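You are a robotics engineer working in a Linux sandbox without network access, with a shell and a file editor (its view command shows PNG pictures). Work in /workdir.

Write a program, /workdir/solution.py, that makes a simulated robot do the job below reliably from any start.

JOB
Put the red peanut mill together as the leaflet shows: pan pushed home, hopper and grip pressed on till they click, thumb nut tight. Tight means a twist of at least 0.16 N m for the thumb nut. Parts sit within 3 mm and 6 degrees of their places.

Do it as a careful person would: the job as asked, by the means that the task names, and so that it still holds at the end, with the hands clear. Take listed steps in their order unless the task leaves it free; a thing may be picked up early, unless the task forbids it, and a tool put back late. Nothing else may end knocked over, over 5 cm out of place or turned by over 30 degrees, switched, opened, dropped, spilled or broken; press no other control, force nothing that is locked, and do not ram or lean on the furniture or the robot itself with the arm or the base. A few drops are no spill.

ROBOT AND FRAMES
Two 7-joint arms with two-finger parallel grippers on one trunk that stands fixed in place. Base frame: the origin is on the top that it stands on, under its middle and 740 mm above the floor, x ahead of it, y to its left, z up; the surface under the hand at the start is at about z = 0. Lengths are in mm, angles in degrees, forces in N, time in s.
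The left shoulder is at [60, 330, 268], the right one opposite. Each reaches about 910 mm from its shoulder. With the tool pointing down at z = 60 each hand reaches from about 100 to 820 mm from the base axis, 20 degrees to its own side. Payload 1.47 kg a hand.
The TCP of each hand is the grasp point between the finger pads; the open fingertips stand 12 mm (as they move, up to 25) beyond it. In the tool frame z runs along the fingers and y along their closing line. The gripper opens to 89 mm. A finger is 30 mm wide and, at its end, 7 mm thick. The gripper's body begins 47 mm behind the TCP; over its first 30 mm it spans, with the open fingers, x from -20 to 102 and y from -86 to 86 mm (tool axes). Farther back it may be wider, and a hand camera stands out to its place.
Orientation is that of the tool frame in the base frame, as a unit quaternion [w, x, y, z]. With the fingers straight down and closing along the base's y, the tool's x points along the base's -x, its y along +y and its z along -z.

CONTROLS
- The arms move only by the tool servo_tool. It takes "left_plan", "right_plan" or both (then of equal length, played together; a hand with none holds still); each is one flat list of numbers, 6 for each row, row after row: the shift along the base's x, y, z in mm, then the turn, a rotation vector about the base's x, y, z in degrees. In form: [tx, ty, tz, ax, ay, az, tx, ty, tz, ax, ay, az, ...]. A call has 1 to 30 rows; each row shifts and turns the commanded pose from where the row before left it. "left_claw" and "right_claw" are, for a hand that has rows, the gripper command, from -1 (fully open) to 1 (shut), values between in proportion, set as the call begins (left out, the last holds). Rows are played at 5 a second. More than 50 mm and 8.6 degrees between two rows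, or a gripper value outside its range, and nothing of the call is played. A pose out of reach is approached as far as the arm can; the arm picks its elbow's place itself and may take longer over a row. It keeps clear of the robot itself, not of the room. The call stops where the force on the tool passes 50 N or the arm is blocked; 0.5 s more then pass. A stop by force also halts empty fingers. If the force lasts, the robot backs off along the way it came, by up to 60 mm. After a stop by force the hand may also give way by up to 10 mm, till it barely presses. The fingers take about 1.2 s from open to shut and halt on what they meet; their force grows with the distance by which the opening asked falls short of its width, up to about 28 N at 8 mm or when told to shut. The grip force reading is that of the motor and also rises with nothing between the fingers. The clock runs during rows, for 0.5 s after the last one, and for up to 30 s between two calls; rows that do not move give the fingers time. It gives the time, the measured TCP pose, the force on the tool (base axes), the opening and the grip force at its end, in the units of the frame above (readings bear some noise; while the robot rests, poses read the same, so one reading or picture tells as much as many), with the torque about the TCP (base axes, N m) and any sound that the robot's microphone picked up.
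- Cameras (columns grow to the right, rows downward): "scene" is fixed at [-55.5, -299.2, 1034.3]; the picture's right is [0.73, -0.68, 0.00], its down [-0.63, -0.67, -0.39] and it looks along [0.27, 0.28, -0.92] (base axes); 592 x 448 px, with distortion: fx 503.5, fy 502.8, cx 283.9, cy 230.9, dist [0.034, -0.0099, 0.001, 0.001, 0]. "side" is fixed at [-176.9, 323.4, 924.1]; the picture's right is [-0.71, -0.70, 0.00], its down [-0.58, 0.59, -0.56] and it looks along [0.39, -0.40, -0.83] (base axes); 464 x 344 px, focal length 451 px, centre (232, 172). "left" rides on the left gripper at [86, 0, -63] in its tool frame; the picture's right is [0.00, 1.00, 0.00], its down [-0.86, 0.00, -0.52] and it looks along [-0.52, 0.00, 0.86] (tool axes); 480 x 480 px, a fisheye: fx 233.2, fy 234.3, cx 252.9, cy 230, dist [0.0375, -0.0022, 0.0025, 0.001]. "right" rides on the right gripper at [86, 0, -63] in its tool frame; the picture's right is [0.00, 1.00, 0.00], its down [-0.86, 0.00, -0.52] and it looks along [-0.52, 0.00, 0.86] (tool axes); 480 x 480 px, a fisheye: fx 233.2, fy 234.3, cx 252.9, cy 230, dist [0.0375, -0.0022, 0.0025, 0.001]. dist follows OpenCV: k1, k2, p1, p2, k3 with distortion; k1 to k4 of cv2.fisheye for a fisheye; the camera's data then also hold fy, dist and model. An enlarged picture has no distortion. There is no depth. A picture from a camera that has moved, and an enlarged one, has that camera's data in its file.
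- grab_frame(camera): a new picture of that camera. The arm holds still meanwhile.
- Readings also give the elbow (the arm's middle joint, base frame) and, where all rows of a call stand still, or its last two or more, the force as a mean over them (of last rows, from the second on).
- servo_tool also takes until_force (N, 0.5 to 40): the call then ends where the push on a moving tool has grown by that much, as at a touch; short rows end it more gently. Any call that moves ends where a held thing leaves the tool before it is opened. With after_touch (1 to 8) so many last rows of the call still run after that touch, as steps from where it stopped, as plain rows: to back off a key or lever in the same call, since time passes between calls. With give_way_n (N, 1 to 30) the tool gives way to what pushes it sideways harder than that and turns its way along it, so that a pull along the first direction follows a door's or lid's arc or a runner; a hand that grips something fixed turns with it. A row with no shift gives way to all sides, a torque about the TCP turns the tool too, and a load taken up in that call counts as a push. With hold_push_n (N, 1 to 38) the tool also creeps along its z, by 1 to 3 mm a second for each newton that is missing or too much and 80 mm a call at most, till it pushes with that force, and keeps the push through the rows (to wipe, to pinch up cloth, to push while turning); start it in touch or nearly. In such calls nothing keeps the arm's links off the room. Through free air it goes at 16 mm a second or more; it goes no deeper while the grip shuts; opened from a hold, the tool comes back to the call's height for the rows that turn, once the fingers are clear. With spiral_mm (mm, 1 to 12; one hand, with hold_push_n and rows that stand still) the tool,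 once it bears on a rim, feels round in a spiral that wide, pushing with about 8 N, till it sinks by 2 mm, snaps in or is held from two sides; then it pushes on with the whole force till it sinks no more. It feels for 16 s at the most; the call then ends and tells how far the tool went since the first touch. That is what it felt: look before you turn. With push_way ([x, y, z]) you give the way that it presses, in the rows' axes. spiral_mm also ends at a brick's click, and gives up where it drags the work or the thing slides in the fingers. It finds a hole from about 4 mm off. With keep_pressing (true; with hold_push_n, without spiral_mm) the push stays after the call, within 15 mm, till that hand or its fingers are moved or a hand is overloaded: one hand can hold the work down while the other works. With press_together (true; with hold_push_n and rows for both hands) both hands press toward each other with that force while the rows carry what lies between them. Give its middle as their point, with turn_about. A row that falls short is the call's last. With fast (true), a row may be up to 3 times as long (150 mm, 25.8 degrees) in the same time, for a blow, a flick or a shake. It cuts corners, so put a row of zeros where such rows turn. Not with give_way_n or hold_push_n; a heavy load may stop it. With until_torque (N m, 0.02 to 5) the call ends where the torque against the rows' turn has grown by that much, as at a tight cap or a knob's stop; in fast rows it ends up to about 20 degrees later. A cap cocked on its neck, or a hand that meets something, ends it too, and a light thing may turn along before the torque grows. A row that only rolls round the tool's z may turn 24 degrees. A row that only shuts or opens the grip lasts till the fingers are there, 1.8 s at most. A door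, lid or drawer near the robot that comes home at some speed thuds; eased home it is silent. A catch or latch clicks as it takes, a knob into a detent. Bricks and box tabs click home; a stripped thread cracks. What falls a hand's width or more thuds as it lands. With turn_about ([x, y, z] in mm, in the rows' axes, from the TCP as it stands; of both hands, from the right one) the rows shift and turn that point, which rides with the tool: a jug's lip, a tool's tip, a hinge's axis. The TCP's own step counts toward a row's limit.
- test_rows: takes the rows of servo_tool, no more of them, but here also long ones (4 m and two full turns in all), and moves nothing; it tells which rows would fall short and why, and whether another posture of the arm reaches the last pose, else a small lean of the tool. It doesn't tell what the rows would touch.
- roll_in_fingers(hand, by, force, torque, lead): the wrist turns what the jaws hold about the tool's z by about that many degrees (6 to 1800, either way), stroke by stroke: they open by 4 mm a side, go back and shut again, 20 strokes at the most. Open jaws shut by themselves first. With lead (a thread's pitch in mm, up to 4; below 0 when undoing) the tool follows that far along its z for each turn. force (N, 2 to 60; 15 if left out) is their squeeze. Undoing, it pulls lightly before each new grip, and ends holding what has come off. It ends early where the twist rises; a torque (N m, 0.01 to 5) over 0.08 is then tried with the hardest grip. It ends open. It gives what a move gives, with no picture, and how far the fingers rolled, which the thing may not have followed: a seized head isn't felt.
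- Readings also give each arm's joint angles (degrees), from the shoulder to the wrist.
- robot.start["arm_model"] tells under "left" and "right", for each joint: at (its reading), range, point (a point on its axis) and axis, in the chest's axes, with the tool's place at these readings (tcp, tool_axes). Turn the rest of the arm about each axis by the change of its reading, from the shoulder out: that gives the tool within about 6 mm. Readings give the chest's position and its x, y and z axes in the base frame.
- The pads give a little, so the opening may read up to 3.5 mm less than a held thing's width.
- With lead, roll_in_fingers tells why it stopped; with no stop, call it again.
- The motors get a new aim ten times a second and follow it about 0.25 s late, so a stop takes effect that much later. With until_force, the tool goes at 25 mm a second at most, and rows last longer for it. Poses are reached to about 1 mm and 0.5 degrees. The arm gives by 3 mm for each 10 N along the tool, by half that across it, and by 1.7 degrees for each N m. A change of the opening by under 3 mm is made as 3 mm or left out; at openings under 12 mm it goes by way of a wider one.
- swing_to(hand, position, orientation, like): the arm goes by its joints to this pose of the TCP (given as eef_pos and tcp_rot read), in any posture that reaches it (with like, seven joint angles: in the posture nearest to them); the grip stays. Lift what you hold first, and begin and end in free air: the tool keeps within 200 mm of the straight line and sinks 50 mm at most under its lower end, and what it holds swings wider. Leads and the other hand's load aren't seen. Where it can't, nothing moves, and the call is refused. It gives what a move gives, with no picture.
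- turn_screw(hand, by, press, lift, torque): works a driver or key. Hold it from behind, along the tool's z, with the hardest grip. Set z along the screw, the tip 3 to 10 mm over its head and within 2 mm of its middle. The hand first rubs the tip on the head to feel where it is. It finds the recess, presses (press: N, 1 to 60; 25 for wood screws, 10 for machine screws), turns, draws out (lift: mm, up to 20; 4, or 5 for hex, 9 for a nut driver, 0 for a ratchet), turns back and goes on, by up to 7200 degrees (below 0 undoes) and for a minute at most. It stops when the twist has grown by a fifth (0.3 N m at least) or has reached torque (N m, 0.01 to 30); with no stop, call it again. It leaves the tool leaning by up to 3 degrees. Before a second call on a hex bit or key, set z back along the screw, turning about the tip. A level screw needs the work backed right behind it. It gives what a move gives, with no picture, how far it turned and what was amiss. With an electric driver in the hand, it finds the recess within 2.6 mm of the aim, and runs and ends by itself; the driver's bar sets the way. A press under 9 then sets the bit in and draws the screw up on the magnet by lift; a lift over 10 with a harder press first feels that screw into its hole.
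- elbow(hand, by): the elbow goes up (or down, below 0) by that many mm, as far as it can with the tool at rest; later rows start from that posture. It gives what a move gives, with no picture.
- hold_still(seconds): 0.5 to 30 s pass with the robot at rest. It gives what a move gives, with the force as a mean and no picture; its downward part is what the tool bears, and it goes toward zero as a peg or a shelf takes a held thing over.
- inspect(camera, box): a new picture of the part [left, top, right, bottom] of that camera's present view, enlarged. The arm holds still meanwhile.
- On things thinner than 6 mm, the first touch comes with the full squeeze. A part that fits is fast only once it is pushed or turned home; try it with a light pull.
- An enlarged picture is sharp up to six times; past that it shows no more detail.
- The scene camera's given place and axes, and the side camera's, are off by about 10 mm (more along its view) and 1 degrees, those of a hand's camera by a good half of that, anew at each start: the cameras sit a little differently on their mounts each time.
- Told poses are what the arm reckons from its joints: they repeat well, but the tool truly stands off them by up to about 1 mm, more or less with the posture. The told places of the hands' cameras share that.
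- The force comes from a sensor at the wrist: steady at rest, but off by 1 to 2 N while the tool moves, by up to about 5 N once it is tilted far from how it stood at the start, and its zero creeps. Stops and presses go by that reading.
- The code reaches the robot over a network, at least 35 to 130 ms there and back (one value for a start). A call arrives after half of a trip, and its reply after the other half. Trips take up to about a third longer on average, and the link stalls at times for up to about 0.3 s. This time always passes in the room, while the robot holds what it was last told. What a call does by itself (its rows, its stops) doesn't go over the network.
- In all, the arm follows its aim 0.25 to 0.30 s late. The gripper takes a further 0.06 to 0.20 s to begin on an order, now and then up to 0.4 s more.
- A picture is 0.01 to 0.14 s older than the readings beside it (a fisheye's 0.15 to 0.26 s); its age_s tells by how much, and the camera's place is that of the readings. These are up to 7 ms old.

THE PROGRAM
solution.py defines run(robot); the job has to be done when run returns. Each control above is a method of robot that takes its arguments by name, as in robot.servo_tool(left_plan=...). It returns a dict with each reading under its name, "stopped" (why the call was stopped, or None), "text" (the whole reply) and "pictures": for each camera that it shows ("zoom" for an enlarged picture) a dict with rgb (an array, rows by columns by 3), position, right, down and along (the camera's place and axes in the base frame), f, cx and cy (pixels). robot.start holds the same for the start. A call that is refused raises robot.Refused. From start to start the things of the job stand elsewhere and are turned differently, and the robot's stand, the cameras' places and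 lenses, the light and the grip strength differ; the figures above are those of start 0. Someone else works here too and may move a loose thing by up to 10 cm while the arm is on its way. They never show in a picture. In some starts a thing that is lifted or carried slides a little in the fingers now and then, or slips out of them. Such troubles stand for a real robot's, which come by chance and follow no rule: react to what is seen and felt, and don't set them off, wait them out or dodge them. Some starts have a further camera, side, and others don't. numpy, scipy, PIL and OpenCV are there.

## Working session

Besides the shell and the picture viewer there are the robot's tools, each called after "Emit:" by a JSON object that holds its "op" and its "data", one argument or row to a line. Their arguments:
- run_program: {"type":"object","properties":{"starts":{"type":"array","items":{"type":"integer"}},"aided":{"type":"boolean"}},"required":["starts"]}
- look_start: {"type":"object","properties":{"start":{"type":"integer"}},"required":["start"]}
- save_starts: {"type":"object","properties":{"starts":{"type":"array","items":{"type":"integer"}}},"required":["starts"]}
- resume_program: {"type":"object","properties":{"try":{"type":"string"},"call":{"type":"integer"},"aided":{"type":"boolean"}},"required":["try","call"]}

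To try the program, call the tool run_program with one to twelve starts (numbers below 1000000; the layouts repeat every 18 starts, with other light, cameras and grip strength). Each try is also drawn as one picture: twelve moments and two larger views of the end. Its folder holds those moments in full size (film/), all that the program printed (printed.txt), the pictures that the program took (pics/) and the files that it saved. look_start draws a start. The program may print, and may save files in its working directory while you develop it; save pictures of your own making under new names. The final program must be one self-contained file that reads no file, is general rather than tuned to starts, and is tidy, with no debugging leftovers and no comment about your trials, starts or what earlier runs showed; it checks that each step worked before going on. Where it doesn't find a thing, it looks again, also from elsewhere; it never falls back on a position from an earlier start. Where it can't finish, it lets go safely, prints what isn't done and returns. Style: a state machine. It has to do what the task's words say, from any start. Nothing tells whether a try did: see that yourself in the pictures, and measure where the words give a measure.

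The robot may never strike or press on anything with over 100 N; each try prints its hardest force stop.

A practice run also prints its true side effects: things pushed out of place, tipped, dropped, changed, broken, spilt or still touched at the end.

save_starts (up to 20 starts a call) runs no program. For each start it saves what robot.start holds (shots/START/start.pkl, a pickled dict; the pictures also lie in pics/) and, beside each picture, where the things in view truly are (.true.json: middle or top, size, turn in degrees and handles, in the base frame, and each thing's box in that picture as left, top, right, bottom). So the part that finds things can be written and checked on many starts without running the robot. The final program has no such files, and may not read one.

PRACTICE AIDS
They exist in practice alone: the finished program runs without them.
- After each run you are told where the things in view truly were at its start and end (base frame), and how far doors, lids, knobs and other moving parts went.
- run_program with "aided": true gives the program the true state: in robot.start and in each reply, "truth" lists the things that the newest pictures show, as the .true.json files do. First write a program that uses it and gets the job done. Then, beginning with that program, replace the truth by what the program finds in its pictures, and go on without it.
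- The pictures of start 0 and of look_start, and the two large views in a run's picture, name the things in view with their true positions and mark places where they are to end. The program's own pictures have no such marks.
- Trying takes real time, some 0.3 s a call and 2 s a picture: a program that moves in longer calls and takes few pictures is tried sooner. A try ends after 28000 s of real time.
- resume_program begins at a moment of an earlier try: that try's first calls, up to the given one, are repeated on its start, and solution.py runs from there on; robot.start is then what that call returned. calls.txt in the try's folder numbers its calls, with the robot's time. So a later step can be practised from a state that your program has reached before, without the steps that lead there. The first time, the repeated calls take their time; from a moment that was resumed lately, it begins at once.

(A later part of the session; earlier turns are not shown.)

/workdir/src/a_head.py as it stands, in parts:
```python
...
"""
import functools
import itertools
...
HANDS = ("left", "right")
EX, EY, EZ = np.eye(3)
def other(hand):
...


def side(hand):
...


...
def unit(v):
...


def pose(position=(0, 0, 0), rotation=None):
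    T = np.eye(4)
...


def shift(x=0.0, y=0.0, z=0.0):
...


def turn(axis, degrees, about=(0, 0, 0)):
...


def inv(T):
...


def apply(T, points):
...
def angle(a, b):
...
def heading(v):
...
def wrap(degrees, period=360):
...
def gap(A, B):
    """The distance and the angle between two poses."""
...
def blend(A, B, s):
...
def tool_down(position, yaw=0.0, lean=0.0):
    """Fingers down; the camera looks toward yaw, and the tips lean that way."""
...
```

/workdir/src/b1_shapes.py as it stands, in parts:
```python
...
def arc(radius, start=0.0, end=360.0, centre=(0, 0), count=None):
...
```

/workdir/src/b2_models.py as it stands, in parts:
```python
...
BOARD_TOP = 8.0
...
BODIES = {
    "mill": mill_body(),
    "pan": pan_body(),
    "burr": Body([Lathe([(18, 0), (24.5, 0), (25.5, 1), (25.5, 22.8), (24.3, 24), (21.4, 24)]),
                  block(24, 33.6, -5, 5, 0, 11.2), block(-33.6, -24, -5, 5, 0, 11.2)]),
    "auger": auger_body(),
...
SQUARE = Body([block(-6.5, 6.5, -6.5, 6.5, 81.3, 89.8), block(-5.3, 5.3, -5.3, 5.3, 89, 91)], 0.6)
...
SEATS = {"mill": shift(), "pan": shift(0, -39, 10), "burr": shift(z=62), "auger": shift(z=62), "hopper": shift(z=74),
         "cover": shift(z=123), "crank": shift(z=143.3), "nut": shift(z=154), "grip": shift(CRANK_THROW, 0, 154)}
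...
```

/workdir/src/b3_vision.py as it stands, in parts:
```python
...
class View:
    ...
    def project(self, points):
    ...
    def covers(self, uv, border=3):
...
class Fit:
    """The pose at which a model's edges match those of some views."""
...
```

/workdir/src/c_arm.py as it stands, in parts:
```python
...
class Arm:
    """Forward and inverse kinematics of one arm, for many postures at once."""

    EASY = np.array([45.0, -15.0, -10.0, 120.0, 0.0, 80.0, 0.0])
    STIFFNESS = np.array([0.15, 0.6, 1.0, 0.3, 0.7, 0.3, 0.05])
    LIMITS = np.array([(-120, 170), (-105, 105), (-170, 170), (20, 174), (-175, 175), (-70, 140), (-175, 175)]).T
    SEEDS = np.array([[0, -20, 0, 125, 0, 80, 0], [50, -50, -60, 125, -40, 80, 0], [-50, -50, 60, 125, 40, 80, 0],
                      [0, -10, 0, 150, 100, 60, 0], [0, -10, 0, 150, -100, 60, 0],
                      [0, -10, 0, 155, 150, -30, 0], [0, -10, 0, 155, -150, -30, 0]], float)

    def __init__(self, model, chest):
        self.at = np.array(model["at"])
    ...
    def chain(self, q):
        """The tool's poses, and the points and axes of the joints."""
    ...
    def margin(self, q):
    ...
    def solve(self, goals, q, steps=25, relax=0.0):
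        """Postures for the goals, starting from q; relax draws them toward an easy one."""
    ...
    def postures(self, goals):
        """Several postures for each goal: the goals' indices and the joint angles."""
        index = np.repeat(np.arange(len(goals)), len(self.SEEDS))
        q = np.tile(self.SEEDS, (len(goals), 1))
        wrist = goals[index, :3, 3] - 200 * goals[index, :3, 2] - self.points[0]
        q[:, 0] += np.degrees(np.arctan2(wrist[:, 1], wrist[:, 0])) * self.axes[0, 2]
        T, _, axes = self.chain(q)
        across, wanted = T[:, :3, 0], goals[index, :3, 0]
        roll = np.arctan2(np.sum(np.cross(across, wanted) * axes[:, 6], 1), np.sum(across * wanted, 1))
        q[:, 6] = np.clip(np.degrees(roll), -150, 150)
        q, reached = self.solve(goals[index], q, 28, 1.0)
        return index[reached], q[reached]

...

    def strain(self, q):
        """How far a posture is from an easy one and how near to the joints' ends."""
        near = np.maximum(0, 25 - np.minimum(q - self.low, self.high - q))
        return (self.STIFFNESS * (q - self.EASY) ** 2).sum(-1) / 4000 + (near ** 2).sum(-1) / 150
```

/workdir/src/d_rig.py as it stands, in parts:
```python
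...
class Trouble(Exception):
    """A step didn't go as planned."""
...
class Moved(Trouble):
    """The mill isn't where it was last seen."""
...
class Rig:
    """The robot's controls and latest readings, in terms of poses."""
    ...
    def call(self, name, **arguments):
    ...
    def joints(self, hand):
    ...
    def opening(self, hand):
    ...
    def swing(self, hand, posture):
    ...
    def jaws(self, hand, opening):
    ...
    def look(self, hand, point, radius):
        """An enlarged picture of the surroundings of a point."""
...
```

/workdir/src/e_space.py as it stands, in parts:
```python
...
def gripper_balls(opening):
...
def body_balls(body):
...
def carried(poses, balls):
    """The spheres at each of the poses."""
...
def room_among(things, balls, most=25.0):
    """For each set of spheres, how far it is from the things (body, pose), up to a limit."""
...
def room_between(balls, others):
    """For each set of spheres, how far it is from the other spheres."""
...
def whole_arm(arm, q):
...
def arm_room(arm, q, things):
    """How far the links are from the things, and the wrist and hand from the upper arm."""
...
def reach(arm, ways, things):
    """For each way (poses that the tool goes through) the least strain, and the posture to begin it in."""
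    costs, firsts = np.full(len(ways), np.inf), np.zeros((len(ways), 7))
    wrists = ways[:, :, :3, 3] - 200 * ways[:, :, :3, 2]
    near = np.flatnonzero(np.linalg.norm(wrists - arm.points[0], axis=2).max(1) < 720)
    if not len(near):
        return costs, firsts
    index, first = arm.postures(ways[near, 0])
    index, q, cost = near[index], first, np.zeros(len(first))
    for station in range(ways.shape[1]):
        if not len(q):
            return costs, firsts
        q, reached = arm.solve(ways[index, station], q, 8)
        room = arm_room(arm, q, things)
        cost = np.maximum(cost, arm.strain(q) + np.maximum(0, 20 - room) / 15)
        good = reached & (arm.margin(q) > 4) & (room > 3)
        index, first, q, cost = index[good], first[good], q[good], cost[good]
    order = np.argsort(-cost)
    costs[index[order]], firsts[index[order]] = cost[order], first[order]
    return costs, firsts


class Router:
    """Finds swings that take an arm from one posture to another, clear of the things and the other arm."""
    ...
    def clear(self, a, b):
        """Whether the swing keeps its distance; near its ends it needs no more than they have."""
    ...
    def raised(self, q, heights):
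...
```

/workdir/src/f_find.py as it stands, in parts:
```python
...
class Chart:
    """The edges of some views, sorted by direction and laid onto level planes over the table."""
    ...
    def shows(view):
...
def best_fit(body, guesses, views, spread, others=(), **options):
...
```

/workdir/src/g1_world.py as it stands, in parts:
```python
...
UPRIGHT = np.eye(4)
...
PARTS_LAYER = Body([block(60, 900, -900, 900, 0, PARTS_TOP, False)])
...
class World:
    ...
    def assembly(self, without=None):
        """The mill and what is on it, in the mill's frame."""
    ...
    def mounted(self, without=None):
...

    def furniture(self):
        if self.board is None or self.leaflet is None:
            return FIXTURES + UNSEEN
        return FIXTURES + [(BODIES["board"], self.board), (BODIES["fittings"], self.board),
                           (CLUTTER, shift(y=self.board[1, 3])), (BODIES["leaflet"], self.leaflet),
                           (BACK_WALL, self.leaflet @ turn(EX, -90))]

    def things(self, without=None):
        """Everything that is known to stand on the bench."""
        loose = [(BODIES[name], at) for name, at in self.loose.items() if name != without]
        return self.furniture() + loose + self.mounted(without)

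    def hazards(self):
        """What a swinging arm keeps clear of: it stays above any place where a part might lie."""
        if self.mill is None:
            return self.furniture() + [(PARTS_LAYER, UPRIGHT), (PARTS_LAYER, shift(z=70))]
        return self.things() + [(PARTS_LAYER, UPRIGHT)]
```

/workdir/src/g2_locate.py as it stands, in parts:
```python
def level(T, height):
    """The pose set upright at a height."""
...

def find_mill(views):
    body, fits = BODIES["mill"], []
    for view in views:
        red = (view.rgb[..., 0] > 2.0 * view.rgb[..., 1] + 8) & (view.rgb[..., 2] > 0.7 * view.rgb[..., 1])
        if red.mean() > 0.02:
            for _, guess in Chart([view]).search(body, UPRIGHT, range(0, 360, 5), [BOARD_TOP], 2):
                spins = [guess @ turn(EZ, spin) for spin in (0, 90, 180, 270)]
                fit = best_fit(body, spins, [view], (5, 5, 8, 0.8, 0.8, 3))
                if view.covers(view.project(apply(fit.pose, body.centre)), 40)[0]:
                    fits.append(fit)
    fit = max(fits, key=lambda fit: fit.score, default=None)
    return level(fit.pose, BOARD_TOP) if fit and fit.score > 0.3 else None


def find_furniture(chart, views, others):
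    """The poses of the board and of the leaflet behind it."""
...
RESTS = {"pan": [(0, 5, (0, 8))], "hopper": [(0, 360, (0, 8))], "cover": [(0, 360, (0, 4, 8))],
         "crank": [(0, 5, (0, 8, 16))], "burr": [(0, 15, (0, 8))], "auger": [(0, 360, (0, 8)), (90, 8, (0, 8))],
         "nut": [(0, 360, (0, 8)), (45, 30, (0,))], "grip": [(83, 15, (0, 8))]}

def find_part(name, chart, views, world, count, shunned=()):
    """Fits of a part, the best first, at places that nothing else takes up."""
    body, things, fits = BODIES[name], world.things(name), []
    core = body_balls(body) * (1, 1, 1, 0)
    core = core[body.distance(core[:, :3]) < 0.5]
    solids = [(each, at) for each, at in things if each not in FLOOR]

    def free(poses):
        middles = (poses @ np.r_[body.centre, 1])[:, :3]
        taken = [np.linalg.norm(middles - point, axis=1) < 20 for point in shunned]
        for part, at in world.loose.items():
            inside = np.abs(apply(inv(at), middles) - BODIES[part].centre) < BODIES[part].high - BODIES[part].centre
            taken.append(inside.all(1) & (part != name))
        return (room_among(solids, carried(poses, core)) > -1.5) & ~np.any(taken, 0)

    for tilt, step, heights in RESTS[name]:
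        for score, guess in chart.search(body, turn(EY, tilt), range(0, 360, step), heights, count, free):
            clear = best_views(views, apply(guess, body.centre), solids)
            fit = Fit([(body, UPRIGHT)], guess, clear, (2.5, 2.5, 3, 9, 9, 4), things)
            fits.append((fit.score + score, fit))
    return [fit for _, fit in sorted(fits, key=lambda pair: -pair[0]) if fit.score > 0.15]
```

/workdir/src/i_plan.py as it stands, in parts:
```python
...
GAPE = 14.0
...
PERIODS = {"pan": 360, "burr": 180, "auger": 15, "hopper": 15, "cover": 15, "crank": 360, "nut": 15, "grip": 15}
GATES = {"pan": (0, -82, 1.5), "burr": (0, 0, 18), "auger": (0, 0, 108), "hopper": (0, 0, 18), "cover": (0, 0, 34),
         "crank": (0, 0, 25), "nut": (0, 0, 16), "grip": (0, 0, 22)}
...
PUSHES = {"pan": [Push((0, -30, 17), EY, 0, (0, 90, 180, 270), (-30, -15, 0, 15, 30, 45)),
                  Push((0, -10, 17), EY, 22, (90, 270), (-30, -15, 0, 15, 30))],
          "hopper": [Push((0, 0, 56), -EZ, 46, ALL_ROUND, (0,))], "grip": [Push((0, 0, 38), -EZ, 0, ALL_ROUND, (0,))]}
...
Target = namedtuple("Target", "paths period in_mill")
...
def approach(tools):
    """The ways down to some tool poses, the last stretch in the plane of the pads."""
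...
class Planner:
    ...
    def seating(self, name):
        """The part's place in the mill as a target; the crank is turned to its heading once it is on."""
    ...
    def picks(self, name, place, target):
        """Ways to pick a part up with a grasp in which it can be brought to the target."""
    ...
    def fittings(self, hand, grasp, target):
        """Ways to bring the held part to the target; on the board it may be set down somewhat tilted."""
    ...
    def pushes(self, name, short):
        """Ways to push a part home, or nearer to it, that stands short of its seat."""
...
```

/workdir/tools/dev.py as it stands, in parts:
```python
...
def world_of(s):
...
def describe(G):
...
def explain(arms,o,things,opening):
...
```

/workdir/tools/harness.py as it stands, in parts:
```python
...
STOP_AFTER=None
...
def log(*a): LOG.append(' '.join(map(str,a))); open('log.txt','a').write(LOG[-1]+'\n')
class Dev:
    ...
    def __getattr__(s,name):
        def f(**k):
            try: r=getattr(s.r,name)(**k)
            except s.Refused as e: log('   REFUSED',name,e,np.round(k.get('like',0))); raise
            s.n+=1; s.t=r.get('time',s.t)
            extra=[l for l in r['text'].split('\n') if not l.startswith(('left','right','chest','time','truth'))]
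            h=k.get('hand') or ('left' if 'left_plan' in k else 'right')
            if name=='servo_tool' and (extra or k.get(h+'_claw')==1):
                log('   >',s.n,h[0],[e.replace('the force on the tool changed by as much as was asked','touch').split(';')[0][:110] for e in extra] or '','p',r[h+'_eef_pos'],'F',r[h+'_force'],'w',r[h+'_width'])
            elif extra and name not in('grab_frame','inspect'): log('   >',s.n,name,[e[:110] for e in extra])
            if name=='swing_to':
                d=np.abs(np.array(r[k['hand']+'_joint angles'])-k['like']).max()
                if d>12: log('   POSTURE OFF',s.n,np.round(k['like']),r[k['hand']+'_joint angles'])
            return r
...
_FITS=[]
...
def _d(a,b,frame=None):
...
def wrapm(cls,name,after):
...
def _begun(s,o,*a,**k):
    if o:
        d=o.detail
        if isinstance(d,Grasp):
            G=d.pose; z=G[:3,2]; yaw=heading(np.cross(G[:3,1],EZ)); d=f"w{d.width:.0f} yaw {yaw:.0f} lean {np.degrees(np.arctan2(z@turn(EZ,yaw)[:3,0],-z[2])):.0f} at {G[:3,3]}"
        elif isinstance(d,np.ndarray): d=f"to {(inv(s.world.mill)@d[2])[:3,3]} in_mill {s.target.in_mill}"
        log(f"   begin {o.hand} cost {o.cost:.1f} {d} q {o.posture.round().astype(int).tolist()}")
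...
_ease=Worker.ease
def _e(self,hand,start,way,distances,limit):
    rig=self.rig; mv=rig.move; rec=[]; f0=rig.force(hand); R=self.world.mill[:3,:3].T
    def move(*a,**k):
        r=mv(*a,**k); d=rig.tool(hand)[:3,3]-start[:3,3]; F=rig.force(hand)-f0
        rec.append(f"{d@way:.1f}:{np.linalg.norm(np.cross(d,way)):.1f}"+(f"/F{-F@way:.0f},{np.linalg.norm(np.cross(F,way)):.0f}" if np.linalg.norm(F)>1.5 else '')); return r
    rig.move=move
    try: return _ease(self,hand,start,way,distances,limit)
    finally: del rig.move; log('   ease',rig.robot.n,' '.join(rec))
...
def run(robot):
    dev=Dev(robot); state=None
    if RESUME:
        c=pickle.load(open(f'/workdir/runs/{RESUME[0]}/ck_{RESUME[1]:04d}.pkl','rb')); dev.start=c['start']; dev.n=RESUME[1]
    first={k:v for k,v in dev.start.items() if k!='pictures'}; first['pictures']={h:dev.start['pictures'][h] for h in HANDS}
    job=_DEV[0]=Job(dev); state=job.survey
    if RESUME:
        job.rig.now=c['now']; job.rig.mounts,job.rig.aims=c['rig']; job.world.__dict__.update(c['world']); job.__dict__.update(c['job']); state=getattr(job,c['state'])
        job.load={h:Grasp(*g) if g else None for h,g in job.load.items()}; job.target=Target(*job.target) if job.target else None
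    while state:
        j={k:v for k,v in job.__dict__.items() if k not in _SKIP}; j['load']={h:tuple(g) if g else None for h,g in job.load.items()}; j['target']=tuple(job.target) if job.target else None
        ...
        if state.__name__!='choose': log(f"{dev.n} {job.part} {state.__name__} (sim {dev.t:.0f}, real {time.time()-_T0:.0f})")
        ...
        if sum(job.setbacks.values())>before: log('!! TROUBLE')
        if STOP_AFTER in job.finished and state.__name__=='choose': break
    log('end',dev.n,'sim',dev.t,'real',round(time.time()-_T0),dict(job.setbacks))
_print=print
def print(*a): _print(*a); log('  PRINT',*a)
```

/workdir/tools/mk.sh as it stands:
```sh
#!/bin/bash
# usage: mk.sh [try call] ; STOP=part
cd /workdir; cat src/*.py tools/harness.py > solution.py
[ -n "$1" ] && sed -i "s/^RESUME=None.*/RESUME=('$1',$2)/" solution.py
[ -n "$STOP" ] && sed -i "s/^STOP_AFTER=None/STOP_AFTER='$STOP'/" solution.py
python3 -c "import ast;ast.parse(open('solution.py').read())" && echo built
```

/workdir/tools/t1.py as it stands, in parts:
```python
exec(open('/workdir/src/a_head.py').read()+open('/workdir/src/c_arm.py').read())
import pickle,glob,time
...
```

```bash
cd /workdir && cp -r src src_025 && python3 - <<'EOF'
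import re
def sub(f,a,b,n=1):
    s=open(f).read(); assert s.count(a)>=1,(f,a); open(f,'w').write(s.replace(a,b) if n==0 else s.replace(a,b,n))
sub('src/c_arm.py','''    def strain(self, q):''','''    def freedom(self, q):
        """How readily the tool moves in its worst direction: zero in a singular posture."""
        T, points, axes = self.chain(q)
        arms = np.cross(axes, (T[:, :3, 3] - self.WRIST * T[:, :3, 2])[:, None] - points) / 300
        return np.linalg.svd(np.concatenate([arms, axes], 2), compute_uv=False)[:, -1]

    def strain(self, q):''')
sub('src/c_arm.py','''    EASY = np''','''    WRIST = 200.0
    EASY = np''')
sub('src/c_arm.py','goals[index, :3, 3] - 200 * goals','goals[index, :3, 3] - self.WRIST * goals')
sub('src/e_space.py','- 200 * ways[:, :, :3, 2]','- arm.WRIST * ways[:, :, :3, 2]')
sub('src/e_space.py','''        room = arm_room(arm, q, things)
        cost = np.maximum(cost, arm.strain(q) + np.maximum(0, 20 - room) / 15)
        good = reached & (arm.margin(q) > 4) & (room > 3)
''','''        room, freedom = arm_room(arm, q, things), arm.freedom(q) if ways.shape[1] > 1 else 1
        cost = np.maximum(cost, arm.strain(q) + np.maximum(0, 20 - room) / 15 + np.maximum(0, 0.3 - freedom) * 20)
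        good = reached & (arm.margin(q) > 4) & (room > 3) & (freedom > 0.14)
''')
sub('src/g2_locate.py','''def find_mill(views):
    body, fits''','''def find_mill(views, assembly):
    body, fits''')
sub('src/g2_locate.py','''                spins = [guess @ turn(EZ, spin) for spin in (0, 90, 180, 270)]
                fit = best_fit(body, spins, [view], (5, 5, 8, 0.8, 0.8, 3))
                if view.covers(view.project(apply(fit.pose, body.centre)), 40)[0]:
                    fits.append(fit)
''','''                if view.covers(view.project(apply(guess, body.centre)), 40)[0]:
                    fits += [Fit(assembly, guess @ turn(EZ, spin), [view], (5, 5, 8, 0.8, 0.8, 3))
                             for spin in (0, 90, 180, 270)]
''')
sub('src/g2_locate.py','def find_part(name, chart, views, world, count, shunned=()):','def find_part(name, chart, views, world, count):')
sub('src/g2_locate.py','''        taken = [np.linalg.norm(middles - point, axis=1) < 20 for point in shunned]
        for part, at in world.loose.items():
            inside = np.abs(apply(inv(at), middles) - BODIES[part].centre) < BODIES[part].high - BODIES[part].centre
            taken.append(inside.all(1) & (part != name))
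        return (room_among(solids, carried(poses, core)) > -1.5) & ~np.any(taken, 0)
''','''        taken = [np.all(np.abs(apply(inv(at), middles) - each.centre) < each.high - each.centre, 1)
                 for each, at in world.strewn(name)]
        return (room_among(solids, carried(poses, core)) > -1.5) & ~np.any(taken, 0)
''')
sub('src/g1_world.py','''    def things(self, without=None):
        """Everything that is known to stand on the bench."""
        loose = [(BODIES[name], at) for name, at in self.loose.items() if name != without]
        return self.furniture() + loose + self.mounted(without)
''','''    def strewn(self, without=None):
        return [(BODIES[name], at) for name, at in self.loose.items() if name != without]

    def things(self, without=None):
        """Everything that is known to stand on the bench."""
        return self.furniture() + self.strewn(without) + self.mounted(without)
''')
sub('src/g1_world.py','''    def furniture(self):''','''    def turn_crank(self, place):
        """Notes the crank's pose in the mill's frame; the grip goes along."""
        if "grip" in self.seats:
            self.seats["grip"] = place @ inv(self.seats["crank"]) @ self.seats["grip"]
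        self.seats["crank"] = place

    def furniture(self):''')
sub('src/g1_world.py','(PARTS_LAYER, shift(z=70))','(PARTS_LAYER, shift(z=80))')
EOF
cat > src/h_scout.py <<'EOF'


# ---------------------------------------------------------------- moving and looking

class Scout:
    """Moves the arms through free air and looks at things."""

    def __init__(self, rig, world):
        self.rig, self.world = rig, world
        self.load = dict.fromkeys(HANDS)

    def balls(self, hand):
        balls = gripper_balls(self.rig.opening(hand))
        if self.load[hand]:
            name, grasp, _ = self.load[hand]
            balls = np.vstack([balls, carried(inv(grasp), body_balls(BODIES[name]))[0]])
        return balls

    def arm_balls(self, hand):
        return whole_arm(self.rig.arms[hand], self.rig.joints(hand))[0]

    def travel(self, hand, posture):
        """Swings to a posture; tells whether there was a way."""
        router = Router(self.rig.arms[hand], self.world.hazards(), self.balls(hand), self.arm_balls(other(hand)))
        route = router.route(self.rig.joints(hand), posture)
        try:
            for stop in route or ():
                self.rig.swing(hand, stop)
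        except Refusal:
            return False
        return route is not None

    def aim(self, hand, point, distances, slants, dislike=None, shun=None):
        """Points the camera at a point; slant is the line of sight's angle from the vertical.

        dislike gives a cost for each camera place; shun are spheres that the arm has to leave room for.
        """
        arm, mount, things = self.rig.arms[hand], self.rig.mounts[hand], self.world.hazards()
        sight = unit(mount[:3, :3] @ (0, -0.3, 1))
        tools = np.array([pose(point) @ tool_down((0, 0, 0), yaw, slant - angle(sight, EZ)) @
                          pose(-mount[:3, 3] - distance * sight)
                          for yaw in range(0, 360, 20) for slant in slants for distance in distances])
        tools = tools[room_among(things, carried(tools, self.balls(hand))) > 20]
        if not len(tools):
            return False
        costs, postures = reach(arm, tools[:, None], things)
        others = self.arm_balls(other(hand))
        others = others if shun is None else np.vstack([others, shun])
        costs[room_between(whole_arm(arm, postures), others) < 25] = np.inf
        eyes = (tools @ mount)[:, :3, 3]
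        line = point + np.linspace(0.25, 1, 16)[:, None] * (eyes - point)[:, None]
        line = np.concatenate([line, np.full((*line.shape[:2], 1), 6.0)], 2)
        screens = [(body, at) for body, at in things if body is not PARTS_LAYER]
        costs += 3 * (room_among(screens, line) < 0) + 3 * (room_between(line, others) < -10)
        costs += np.abs(postures - self.rig.joints(hand)).max(1) / 400 + (dislike(eyes) if dislike else 0)
        return any(self.travel(hand, postures[i]) for i in np.argsort(costs)[:5] if np.isfinite(costs[i]))

    def retire(self, hand):
        """Takes an arm out to its own side."""
        return self.aim(hand, np.array([330, 400 * side(hand), 0.0]), [380, 440], (0, 12))

    def lookout(self, point):
        """The hand that is to look at a point; the other arm goes aside if it is near."""
        hand = HANDS[int(point[1] < 0)]
        hand = other(hand) if self.load[hand] else hand
        if np.linalg.norm((self.arm_balls(other(hand))[7:, :2] - point[:2]), axis=1).min() < 280:
            self.retire(other(hand))
        return hand

    def overview(self, hand, x, y):
        """A view of a patch of the table with the tool's pose, if the hand can get there."""
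        point = np.array([x, y, 0.0])
        if not self.aim(hand, point, [400], (-8, 0, 8, 16), lambda eyes: np.hypot(*(eyes - point)[:, :2].T) / 150):
            return []
        return [(hand, self.rig.tool(hand), self.rig.look(hand, point, 220))]

    def sweep(self):
        """Overviews of the whole bench."""
        for hand in HANDS + HANDS[:1]:
            if abs(self.rig.tool(hand)[1, 3]) < 300:
                self.retire(hand)
        shots = []
        for hand in HANDS:
            shots += [shot for x, y in ((400, 110), (140, 110), (150, 370), (400, 370))
                      for shot in self.overview(hand, x, y * side(hand))]
        return shots

    def searches(self, point):
        """Sets of overviews: first round the point where a thing was last seen, then of the whole bench."""
        if point is not None:
            hand = self.lookout(point)
            yield [view for aside in (-60, 60) for _, _, view in self.overview(hand, point[0], point[1] + aside)]
        yield [view for _, _, view in self.sweep()]

    def calibrate(self, hand):
        """Finds out how the camera truly sits on the hand, from the mill as seen from several sides."""
        sightings = []
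        for bearing, slant in ((0, 45), (-70, 40), (70, 40), (180, 8)):
            point = apply(self.world.mill, (0, -15, 60))
            wanted = turn(EZ, bearing + 90 * side(hand))[:2, 0]
            if self.aim(hand, point, [270, 320], [slant], lambda eyes: -8 * unit((eyes - point)[:, :2]) @ wanted):
                view = self.rig.look(hand, point, 115)
                fit = Fit(self.world.assembly(), self.world.mill, [view], (9, 9, 9, 0.8, 0.8, 2))
                if fit.score > 0.3:
                    sightings.append((self.rig.tool(hand), fit))
        self.retire(hand)
        if len(sightings) < 3:
            raise Trouble(f"the {hand} camera didn't see the mill from enough sides")
        mount, mill, miss = solve_mount(sightings, self.rig.mounts[hand], self.world.mill)
        if miss > 3:
            raise Trouble(f"the {hand} camera's views of the mill don't agree")
        self.rig.mounts[hand], self.world.mill = mount, mill

    def close_views(self, point, radius, front=(0, 0, 0)):
        """Two views of a point from different sides, and from its front if it has one."""
        views, hand = [], self.lookout(point)

        def dislike(eyes):
            lines = unit((eyes - point) * (1, 1, 0))
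            alike = sum(6 * np.abs(lines[:, :2] @ unit((view.eye - point)[:2]) + 0.3) for view in views)
            return alike + (eyes - point)[:, 2] / 60 + 8 * np.maximum(0, 0.3 - lines @ front)

        for _ in range(2):
            if self.aim(hand, point, [215, 260, 310], [22, 35], dislike):
                views.append(self.rig.look(hand, point, radius))
        return views

    def examine(self, name, guess, again=True):
        """The part's pose if a close look finds it at about the guess."""
        body, point, things = BODIES[name], apply(guess, BODIES[name].centre), self.world.things(name)
        views = self.close_views(point, body.radius + 25)
        chart = Chart(views, point[:2] + np.array([(-90, -90), (90, 90)]))
        guesses = [guess] + [fit.pose for fit in find_part(name, chart, views, self.world, 2)[:2]]
        fit = best_fit(body, guesses, views, (2, 2, 2, 7, 7, 4), things)
        for _ in range(3 if fit.score > 0.15 else 0):
            tilted = [fit.pose @ turn(axis, 16, body.centre) for axis in (EX, -EX, EY, -EY)]
            rival = best_fit(body, tilted, views, (2, 2, 2, 6, 6, 4), things)
            if rival.score < fit.score + 0.02:
                break
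            fit = rival
        if fit.score < 0.35:
            return None
        if np.linalg.norm(apply(fit.pose, body.centre) - point) > 22:
            return self.examine(name, fit.pose, False) if again else None
        return fit.pose if min(fit.scores) > 0.22 else None

    def locate(self, name, views, chart, count=4):
        """Looks closely at the places where the views seem to show the part; tells whether it was at one."""
        for fit in find_part(name, chart, views, self.world, count)[:count]:
            found = self.examine(name, fit.pose)
            if found is not None:
                self.world.loose[name] = found
                return True
        return False
EOF
cat > src/j_work.py <<'EOF'


# ---------------------------------------------------------------- handling parts

TOUCH = 7.0


class Worker(Scout):
    """Takes hold of parts, measures them against the mill and moves them near other things."""

    def __init__(self, rig, world):
        super().__init__(rig, world)
        self.exits = {hand: [] for hand in HANDS}

    def swept(self, option):
        arm = self.rig.arms[option.hand]
        return whole_arm(arm, arm.solve(option.way, option.posture, 12)[0]).reshape(-1, 4)

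    def begin(self, options, opening=None):
        """Takes an arm to the start of the first of the options that it has a way to."""
        for option in options[:8]:
            hand = option.hand
            if opening and abs(opening(option) - self.rig.opening(hand)) > 2:
                self.rig.jaws(hand, opening(option))
            if room_between(self.swept(option)[None], self.arm_balls(other(hand)))[0] < 40:
                if not self.retire(other(hand)) and not (self.retire(hand) and self.retire(other(hand))):
                    continue
            if self.travel(hand, option.posture) or (self.retire(other(hand)) and self.travel(hand, option.posture)):
                return option
        raise Trouble("no way was found")

    def creep(self, hand, goal):
        """Goes straight to a pose until something is touched; tells whether that stopped the hand short."""
        return self.rig.move(hand, goal, 25, until_force=TOUCH) and gap(self.rig.tool(hand), goal)[0] > 2

    def ease(self, hand, goals, way, limit):
        """Goes through poses a small step apart, yielding to side forces, until the hand pushes along the
        way with the limit or something snaps in; tells whether that happened."""
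        rig, aside = self.rig, np.zeros(3)
        zero, rig.heard = rig.force(hand), ""
        for goal in goals:
            stopped = rig.move(hand, raised(goal, aside), 25, until_force=limit + 4)
            force = rig.force(hand) - zero
            if stopped or -force @ way > limit or "snap" in rig.heard:
                return True
            across = force - (force @ way) * way
            aside += 0.1 * across * (np.linalg.norm(across) > 1.5)
        return False

    def withdraw(self, hand):
        """Goes back out by the way that the hand came in."""
        while self.exits[hand]:
            goal = self.exits[hand].pop()
            if all(self.rig.move(hand, goal, until_force=15) for _ in range(2)):
                raise Trouble(f"the {hand} hand was caught on its way out")

    def let_go(self, hand):
        grasp, self.load[hand] = self.load[hand], None
        self.rig.jaws(hand, grasp.width + GAPE)
        self.withdraw(hand)

    def holding(self, hand):
        return self.load[hand] is not None and -5 < self.rig.opening(hand) - self.load[hand].width < 3

    def check_hold(self, hand):
        if not self.holding(hand):
            raise Trouble(f"the {self.load[hand].name} isn't in the {hand} hand")

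    def held(self, hand):
        return self.rig.tool(hand) @ inv(self.load[hand].pose)

    def confirm(self, hand, name, place):
        """Where a part lies, by a look from the hand that is about to take it."""
        body, things = BODIES[name], self.world.things(name)
        views = [self.rig.look(hand, apply(place, body.centre), body.radius + 15)]
        fit = best_fit(body, [place], views, (2.5, 2.5, 0.4, 0.7, 0.7, 2.5), things)
        if fit.points < 60:
            return place
        if fit.score < 0.42:
            rival = best_fit(body, [place], views, (12, 12, 0.4, 0.7, 0.7, 12), things)
            if fit.score < 0.25 or rival.score > fit.score + 0.08:
                raise Trouble(f"the {name} isn't where it was")
        return fit.pose

    def take(self, options, place):
        """Shuts a hand on a part; tells which hand."""
        option = self.begin(options, lambda option: option.detail.width + GAPE)
        hand, grasp = option.hand, option.detail
        self.exits[hand] = []
        for station in (1, 2):
            place = self.confirm(hand, grasp.name, place)
            way = approach(place @ grasp.pose)
            self.exits[hand].append(way[station - 1])
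            if self.creep(hand, way[station]):
                raise Trouble(f"the {hand} hand met something on its way to the {grasp.name}")
        self.rig.jaws(hand, 0)
        self.load[hand] = grasp
        self.check_hold(hand)
        return hand

    def watch(self, hand, point, tool, shun, front):
        """Sets the other hand's camera where it sees a point from another side than this hand's will."""
        own = unit((tool @ self.rig.mounts[hand])[:3, 3] - point)

        def dislike(eyes):
            lines = unit(eyes - point)
            return (4 * (lines @ own) ** 2 + 6 * (lines @ tool[:3, 1]) ** 2 + 2 * lines[:, 2] +
                    8 * np.maximum(0, 0.2 - lines @ front) + np.linalg.norm(eyes - point, axis=1) / 100)

        return self.aim(other(hand), point, [260, 320, 400], [30, 47, 62], dislike, shun)

    def anchor(self, views, point, name, place):
        """Sets the cameras' poses right by the mill as their views show it, the named part aside."""
        world, part = self.world, [(BODIES[name], place)]
        found = [(view, Fit(world.assembly(name), world.mill, [view], (1.5, 1.5, 1, 0.2, 0.2, 0.5), part,
                            apply(inv(world.mill), point))) for view in views]
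        sure = [fit for _, fit in found if fit.points > 150]
        drifts = [np.hypot(*(apply(fit.pose @ inv(world.mill), point) - point)[:2]) for fit in sure if fit.score > 0.25]
        if sure and max(drifts, default=np.inf) > 3.5:
            raise Moved("the mill isn't where it was")
        if len(sure) == 2 and min(fit.score for fit in sure) > 0.3:
            world.mill = level(blend(sure[0].pose, sure[1].pose, 0.5), BOARD_TOP)
        for view, fit in found:
            if fit.score > 0.25:
                view.camera = world.mill @ inv(fit.pose) @ view.camera
        if "crank" in world.seats and name in ("nut", "grip") and len(views) > 1:
            others = [thing for thing in world.mounted(name) if thing[0] is not BODIES["crank"]] + part
            fit = best_fit(BODIES["crank"], [world.mill @ world.seats["crank"]], views, (0.6, 0.6, 0.6, 1, 1.2, 3),
                           others, pivot=np.zeros(3), play=0.2, frame=world.mill)
            if fit.score < 0.25:
                raise Moved("the crank isn't as it was")
            world.turn_crank(inv(world.mill) @ fit.pose)

    def measure(self, hand, cameras, point, radius, at_mill):
        """Finds out how the part sits in the hand."""
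        self.check_hold(hand)
        grasp, held = self.load[hand], self.held(hand)
        views = [self.rig.look(camera, point, radius) for camera in cameras]
        if at_mill:
            self.anchor(views, point, grasp.name, held)
        tool = self.rig.tool(hand)

        def fitted(pivots, spread):
            guesses = [tool @ turn(EY, pivot, (0, 0, 12)) @ inv(grasp.pose) for pivot in pivots]
            return best_fit(BODIES[grasp.name], guesses, views, spread, self.world.things(grasp.name),
                            pivot=apply(grasp.pose, (0, 0, 12)), play=0.2, frame=tool)

        fit = fitted([0], (2.5, 1.2, 2.5, 1.5, 4, 1.5))
        if fit.score < 0.42:
            rival = fitted([0, -15, 15, -30, 30], (5, 1.2, 5, 2, 7, 2))
            fit = rival if rival.score > fit.score + 0.04 else fit
        if fit.score < 0.25:
            raise Trouble(f"the {grasp.name} wasn't made out in the {hand} hand")
        self.load[hand] = grasp._replace(pose=inv(fit.pose) @ tool)

    def swivel(self, hand):
        """Turns the held crank about the rod till it points as the leaflet shows."""
        world = self.world
        for _ in range(4):
            start, off = self.rig.tool(hand), heading((inv(world.mill) @ self.held(hand))[:3, 0])
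            if abs(off) > 0.8:
                spins = np.linspace(0, -off, 2 + int(abs(off) / 4))[1:]
                self.ease(hand, [turn(EZ, spin, world.mill[:3, 3]) @ start for spin in spins], -EZ, 8)
        world.square = 0.0
        world.turn_crank(SEATS["crank"] @ turn(EZ, heading((inv(world.mill) @ self.held(hand))[:3, 0])))
        self.exits[hand] = [shift(z=55) @ self.rig.tool(hand)]

    def screw_down(self, hand):
        """Rolls the held nut on until it is tight; tells whether it is."""
        for _ in range(6):
            reply = self.rig.call("roll_in_fingers", hand=hand, by=1800, lead=1.0, torque=0.25, force=20)
            self.rig.aims[hand], self.rig.settled = self.rig.tool(hand), False
            self.exits[hand] = [shift(z=55) @ self.rig.tool(hand)]
            if reply["stopped"]:
                return "torque asked for" in reply["stopped"]
        return False
EOF
cat > src/k_job.py <<'EOF'


# ---------------------------------------------------------------- the job

ORDER = ("pan", "burr", "auger", "hopper", "cover", "crank", "nut", "grip")
CLICKS = ("hopper", "grip")
CATCH = 1.5
TOLERANCE = 2.2
MOST_SETBACKS = 8

# The parts that have to be felt home, and how far short of their seats they can be worked on.
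SLACK = {"pan": 65, "hopper": 6, "nut": 12, "grip": 8}


def inward(name):
    """The way that a part goes in, in the frame of its seat."""
    return EY if name == "pan" else -EZ


class Job(Worker):
    """The state machine: each state does one step, checks it and returns the next state."""

    def __init__(self, robot):
        super().__init__(Rig(robot), World())
        self.planner = Planner(self.rig.arms, self.world)
        self.felt, self.last_seen, self.reviewed = set(), {}, False
        self.setbacks, self.stagings, self.presses = Counter(), Counter(), Counter()
        self.part = self.hand = self.target = self.path = None
        self.cameras = []

    def run(self):
        state = self.survey
        while state:
            state = self.advance(state)

    def advance(self, state):
        try:
            return state()
        except Trouble as trouble:
            print(f"{self.part or 'bench'}, {state.__name__}: {trouble}")
            self.setbacks[self.part] += 1
            if self.setbacks[self.part] >= MOST_SETBACKS:
                return self.give_up
            return self.follow_mill if isinstance(trouble, Moved) else self.recover

    # ---- what the states share

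    def seat(self):
        return self.world.mill @ self.world.seat(self.part)

    def short(self, name):
        """How far a part that is in the mill stands short of its seat."""
        return -(inv(self.world.seat(name)) @ self.world.seats[name])[:3, 3] @ inward(name)

    def done(self, name):
        if name not in self.world.seats or self.short(name) > TOLERANCE:
            return False
        if name == "crank":
            return abs(heading(self.world.seats[name][:3, 0])) < 3.2
        return name in self.felt or name not in SLACK

    def front(self):
        """The side from which the part is best seen in the mill, if there is one."""
        return -self.world.mill[:3, 1] * (self.part == "pan")

    def placed(self, station):
        """The part's pose at a station of its path, which is given from its seat or from the board."""
        return (self.seat() if self.target.in_mill else self.world.board) @ station

    def tool_for(self, station):
        return self.placed(station) @ self.load[self.hand].pose

    def focus(self, station):
        return apply(self.placed(station), (0, 45, 20) if self.part == "pan" else (0, 0, 0))

    def line_up(self, station):
        """Brings the held part to a station, as the cameras see it."""
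        for _ in range(3):
            before = self.tool_for(station)
            self.measure(self.hand, self.cameras, self.focus(station), 75, True)
            shifted, turned = gap(self.tool_for(station), before)
            if shifted > 6 or turned > 7:
                raise Trouble("it has shifted in the fingers")
            self.creep(self.hand, self.tool_for(station))
            if shifted < 1 and turned < 1.5:
                break

    def sits(self, views, point, shorts, spread):
        """Looks for the part at some distances short of its seat; tells whether it is in the mill as it should be.

        If it is seen there but askew, it is noted as a loose part.
        """
        name, world, way = self.part, self.world, inward(self.part)
        self.anchor(views, point, name, self.seat() @ pose(-way * shorts[0]))
        spins = [heading(world.seats[name][:3, 0]) - world.square] if name == "crank" and name in world.seats else [0]
        guesses = [self.seat() @ pose(-way * short) @ turn(EZ, spin) for short in shorts for spin in spins]
        fit = best_fit(BODIES[name], guesses, views, np.r_[1 + 2 * np.abs(way), 2, 2, 2] * spread,
                       world.mounted(name), frame=self.seat(), play=0.2)
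        off = inv(self.seat()) @ fit.pose
        short = -off[:3, 3] @ way
        world.loose.pop(name, None)
        if fit.score < 0.3:
            return False
        if (np.linalg.norm(np.cross(off[:3, 3], way)) > 2.5 or angle(off[:3, 2], EZ) > 5.5 or
                short > SLACK.get(name, TOLERANCE)):
            world.loose[name] = fit.pose
            return False
        if short > TOLERANCE:
            self.felt.discard(name)
        world.seats[name] = world.seat(name) @ pose(-way * short * (name in SLACK and name not in self.felt))
        if name == "crank":
            world.square = 0.0
            world.turn_crank(inv(world.mill) @ fit.pose)
        return True

    def take_in_place(self):
        """Takes hold of the part where it sits in the mill."""
        place = self.world.mill @ self.world.seats[self.part]
        path = np.array([place, place, self.seat() if self.part == "crank" else place])
        hand = self.take(self.planner.picks(self.part, place, Target([(path, 0)], PERIODS[self.part], True)), place)
        self.cameras = [hand]
        return hand

    def free_hands(self):
        """Takes the hands out into free air; they keep only a loose part that they still hold."""
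        for hand, load in self.load.items():
            if load and (not self.holding(hand) or load.name in self.world.seats):
                self.let_go(hand)
            self.withdraw(hand)

    # ---- the states

    def survey(self):
        """Finds the mill, the furniture and the parts, and calibrates the cameras on the mill."""
        world = self.world
        world.mill = None
        shots = self.sweep()
        views = [view for _, _, view in shots]
        world.mill = find_mill(views, world.assembly())
        if world.mill is None:
            raise Trouble("the mill wasn't found")
        for hand in HANDS:
            self.calibrate(hand)
        for hand, tool, view in shots:
            view.camera = tool @ self.rig.mounts[hand]
        chart = Chart(views)
        world.board, world.leaflet = find_furniture(chart, views, world.mounted())
        for name in RESTS:
            self.locate(name, views, chart)
        return self.choose

    def choose(self):
        """Goes on with the first part that isn't done."""
        self.part = next((name for name in ORDER if not self.done(name)), None)
        if self.part is None:
            return self.review
        if self.part in self.world.seats:
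            return {"crank": self.straighten, "nut": self.tighten}.get(self.part, self.press)
        if self.part not in self.world.loose:
            return self.seek
        return self.gauge if self.part == "crank" else self.pick

    def seek(self):
        """Looks for the part round the place where it was last seen, then all over the bench."""
        for views in self.searches(self.last_seen.pop(self.part, None)):
            if self.locate(self.part, views, Chart(views), 4 + self.setbacks[self.part]):
                return self.choose
        raise Trouble("it wasn't found")

    def gauge(self):
        """Finds how the auger's square is turned."""
        auger = self.world.mill @ SEATS["auger"]
        views = self.close_views(apply(auger, SQUARE.centre), 25)
        fit = best_fit(SQUARE, [auger @ turn(EZ, spin) for spin in range(0, 90, 15)], views,
                       (1, 1, 0.7, 0.2, 0.2, 7), self.world.mounted("auger"))
        if fit.score < 0.25:
            raise Moved("the auger's square wasn't made out")
        self.world.square = wrap(heading((inv(auger) @ fit.pose)[:3, 0]), 90)
        return self.carry if any(self.load.values()) else self.pick

    def pick(self):
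        """Takes the part so that it can go into the mill or, failing that, be set down in a better place."""
        name, place = self.part, self.world.loose[self.part]
        self.target = self.planner.seating(name)
        options = self.planner.picks(name, place, self.target)
        cost = options[0].cost if options else np.inf
        if cost > 8:
            staging = self.planner.staging(name)
            detours = self.planner.picks(name, place, staging)
            if detours and detours[0].cost + 4 * (1 + self.stagings[name]) < cost:
                self.target, options = staging, detours
        self.last_seen[name] = apply(place, BODIES[name].centre)
        self.hand = self.take(options, place)
        del self.world.loose[name]
        self.withdraw(self.hand)
        self.check_hold(self.hand)
        return self.carry

    def carry(self):
        """Brings the part over its target and measures how it sits in the hand."""
        name, hand, grasp = self.part, self.hand, self.load[self.hand]
        options = []
        if self.target.in_mill:
            self.target = self.planner.seating(name)
            options = self.planner.fittings(hand, grasp, self.target)
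        if not options:
            self.target = self.planner.staging(name)
            options = self.planner.fittings(hand, grasp, self.target)
        option = self.begin(options)
        self.last_seen[name] = self.held(hand)[:3, 3]
        self.check_hold(hand)
        self.path = inv(self.placed(UPRIGHT)) @ option.detail
        watched = self.watch(hand, self.focus(self.path[1]), option.way[1], self.swept(option), self.front())
        self.cameras = [hand] + [other(hand)] * watched
        point = apply(self.held(hand), BODIES[name].centre * (1, 1, 0)) - 30 * EZ
        self.measure(hand, self.cameras, point, 125, self.target.in_mill)
        slid, turned = gap(self.load[hand].pose, grasp.pose)
        if slid > 4 or turned > 6:
            raise Trouble("it has shifted in the fingers")
        return self.insert if self.target.in_mill else self.set_down

    def set_down(self):
        """Stands the part on a free spot."""
        hand, (above, near, spot) = self.hand, self.path
        self.stagings[self.part] += 1
        self.exits[hand] = [self.tool_for(above)]
        if self.creep(hand, self.tool_for(near)):
            raise Trouble("the spot to set it down on isn't free")
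        self.ease(hand, [shift(z=height) @ self.tool_for(spot) for height in (8, 4, 2, 0, -2)], -EZ, 2)
        place = self.held(hand)
        self.let_go(hand)
        self.last_seen[self.part] = apply(place, BODIES[self.part].centre)
        if (found := self.examine(self.part, place)) is not None:
            self.world.loose[self.part] = found
        return self.choose

    def insert(self):
        """Lines the part up just short of its place and eases it in."""
        hand, name, way, (entry, gate, stop, *_) = self.hand, self.part, inward(self.part), self.path
        length = back = (stop - gate)[:3, 3] @ way
        self.exits[hand] = [self.tool_for(entry)]
        if self.creep(hand, self.tool_for(gate)):
            raise Trouble("it met something on its way to the mill")
        self.exits[hand].append(self.tool_for(gate))
        for across, along in (0, 0), (0, 0), *arc(0.8, count=4):
            self.line_up(raised(stop, -way * back))
            aim = raised(stop, across * EX + along * np.cross(way, EX))
            steps = [d for d in np.arange(-1, back - 1, 2)[::-1] if d < 7 or d > length - 17 or d % 16 == 15]
            self.ease(hand, [self.tool_for(raised(aim, -way * d)) for d in steps], self.seat()[:3, :3] @ way, 3)
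            self.check_hold(hand)
            short = (stop - inv(self.seat()) @ self.held(hand))[:3, 3] @ way
            if short < 1.5 + CATCH * (name in CLICKS):
                break
            back = min(length, short + 4)
            self.creep(hand, self.tool_for(raised(stop, -way * back)))
        else:
            raise Trouble("it wouldn't go in")
        self.exits[hand] = [shift(z=(entry - stop)[2, 3]) @ self.rig.tool(hand)]
        self.world.seats[name] = self.world.seat(name) @ pose(way * (way @ stop[:3, 3]))
        self.felt.discard(name)
        if name == "crank":
            self.swivel(hand)
        if name == "nut" and self.screw_down(hand):
            self.felt.add(name)
            self.world.seats[name] = SEATS[name]
        self.let_go(hand)
        return self.verify

    def verify(self):
        """Looks at the part in the mill from where the hands are and, in doubt, from better places."""
        name, world = self.part, self.world
        short = self.short(name) if name in world.seats else 0
        point = apply(self.seat(), (0, -short, 20) if name == "pan" else BODIES[name].centre)
        cameras, self.cameras = self.cameras, []
        if cameras and self.sits([self.rig.look(hand, point, 80) for hand in cameras], point, [short], 1):
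            return self.choose
        shorts = [short, *np.arange(0, np.abs(GATES[name]).max(), 9)]
        if self.sits(self.close_views(point, 90, self.front()), point, shorts, 2.5):
            return self.choose
        world.seats.pop(name, None)
        self.last_seen[name] = point
        self.setbacks[name] += 1
        print(f"The {name} doesn't sit in its place.")
        return self.choose if self.setbacks[name] < MOST_SETBACKS else self.give_up

    def press(self):
        """Pushes the pan home, or presses the hopper or the grip on till it clicks."""
        name, world = self.part, self.world
        option = self.begin(self.planner.pushes(name, max(0, self.short(name))), lambda option: option.detail[0])
        hand, (above, ready, end), left = option.hand, option.way, option.detail[1]
        way, point = unit((end - ready)[:3, 3]), self.seat()[:3, 3]
        self.anchor([self.rig.look(hand, point, 100)], point, name, world.mill @ world.seats[name])
        self.exits[hand] = [above]
        if self.creep(hand, ready):
            raise Trouble(f"the {hand} hand met something on its way to push")
        self.exits[hand].append(ready)
        self.creep(hand, raised(end, -4 * way))
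        goals = [raised(end, way * d) for d in ([0] if left else np.arange(-2, 16, 1.5))]
        touched = self.ease(hand, goals, way, 28 if name in CLICKS else 4)
        missing = (end - self.rig.tool(hand))[:3, 3] @ way
        self.withdraw(hand)
        self.presses[name] += 1
        if missing > 3 or not (touched or left) or self.presses[name] > MOST_SETBACKS:
            raise Trouble("it wasn't felt to go home")
        world.seats[name] = world.seat(name) @ pose(-inward(name) * left)
        if not left and (name not in CLICKS or "snap" in self.rig.heard or self.presses[name] > 2):
            self.felt.add(name)
        self.cameras = [hand]
        return self.verify

    def straighten(self):
        """Takes the crank where it sits and turns it to its heading; the nut has to be tried again after that."""
        self.presses["crank"] += 1
        if self.presses["crank"] > MOST_SETBACKS:
            raise Trouble("it doesn't stay as it is turned")
        hand = self.take_in_place()
        self.felt.discard("nut")
        self.swivel(hand)
        self.let_go(hand)
        return self.verify

    def tighten(self):
        """Takes the nut where it sits and rolls it on."""
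        self.presses["nut"] += 1
        if self.presses["nut"] > MOST_SETBACKS:
            raise Trouble("it doesn't get down to its seat")
        hand = self.take_in_place()
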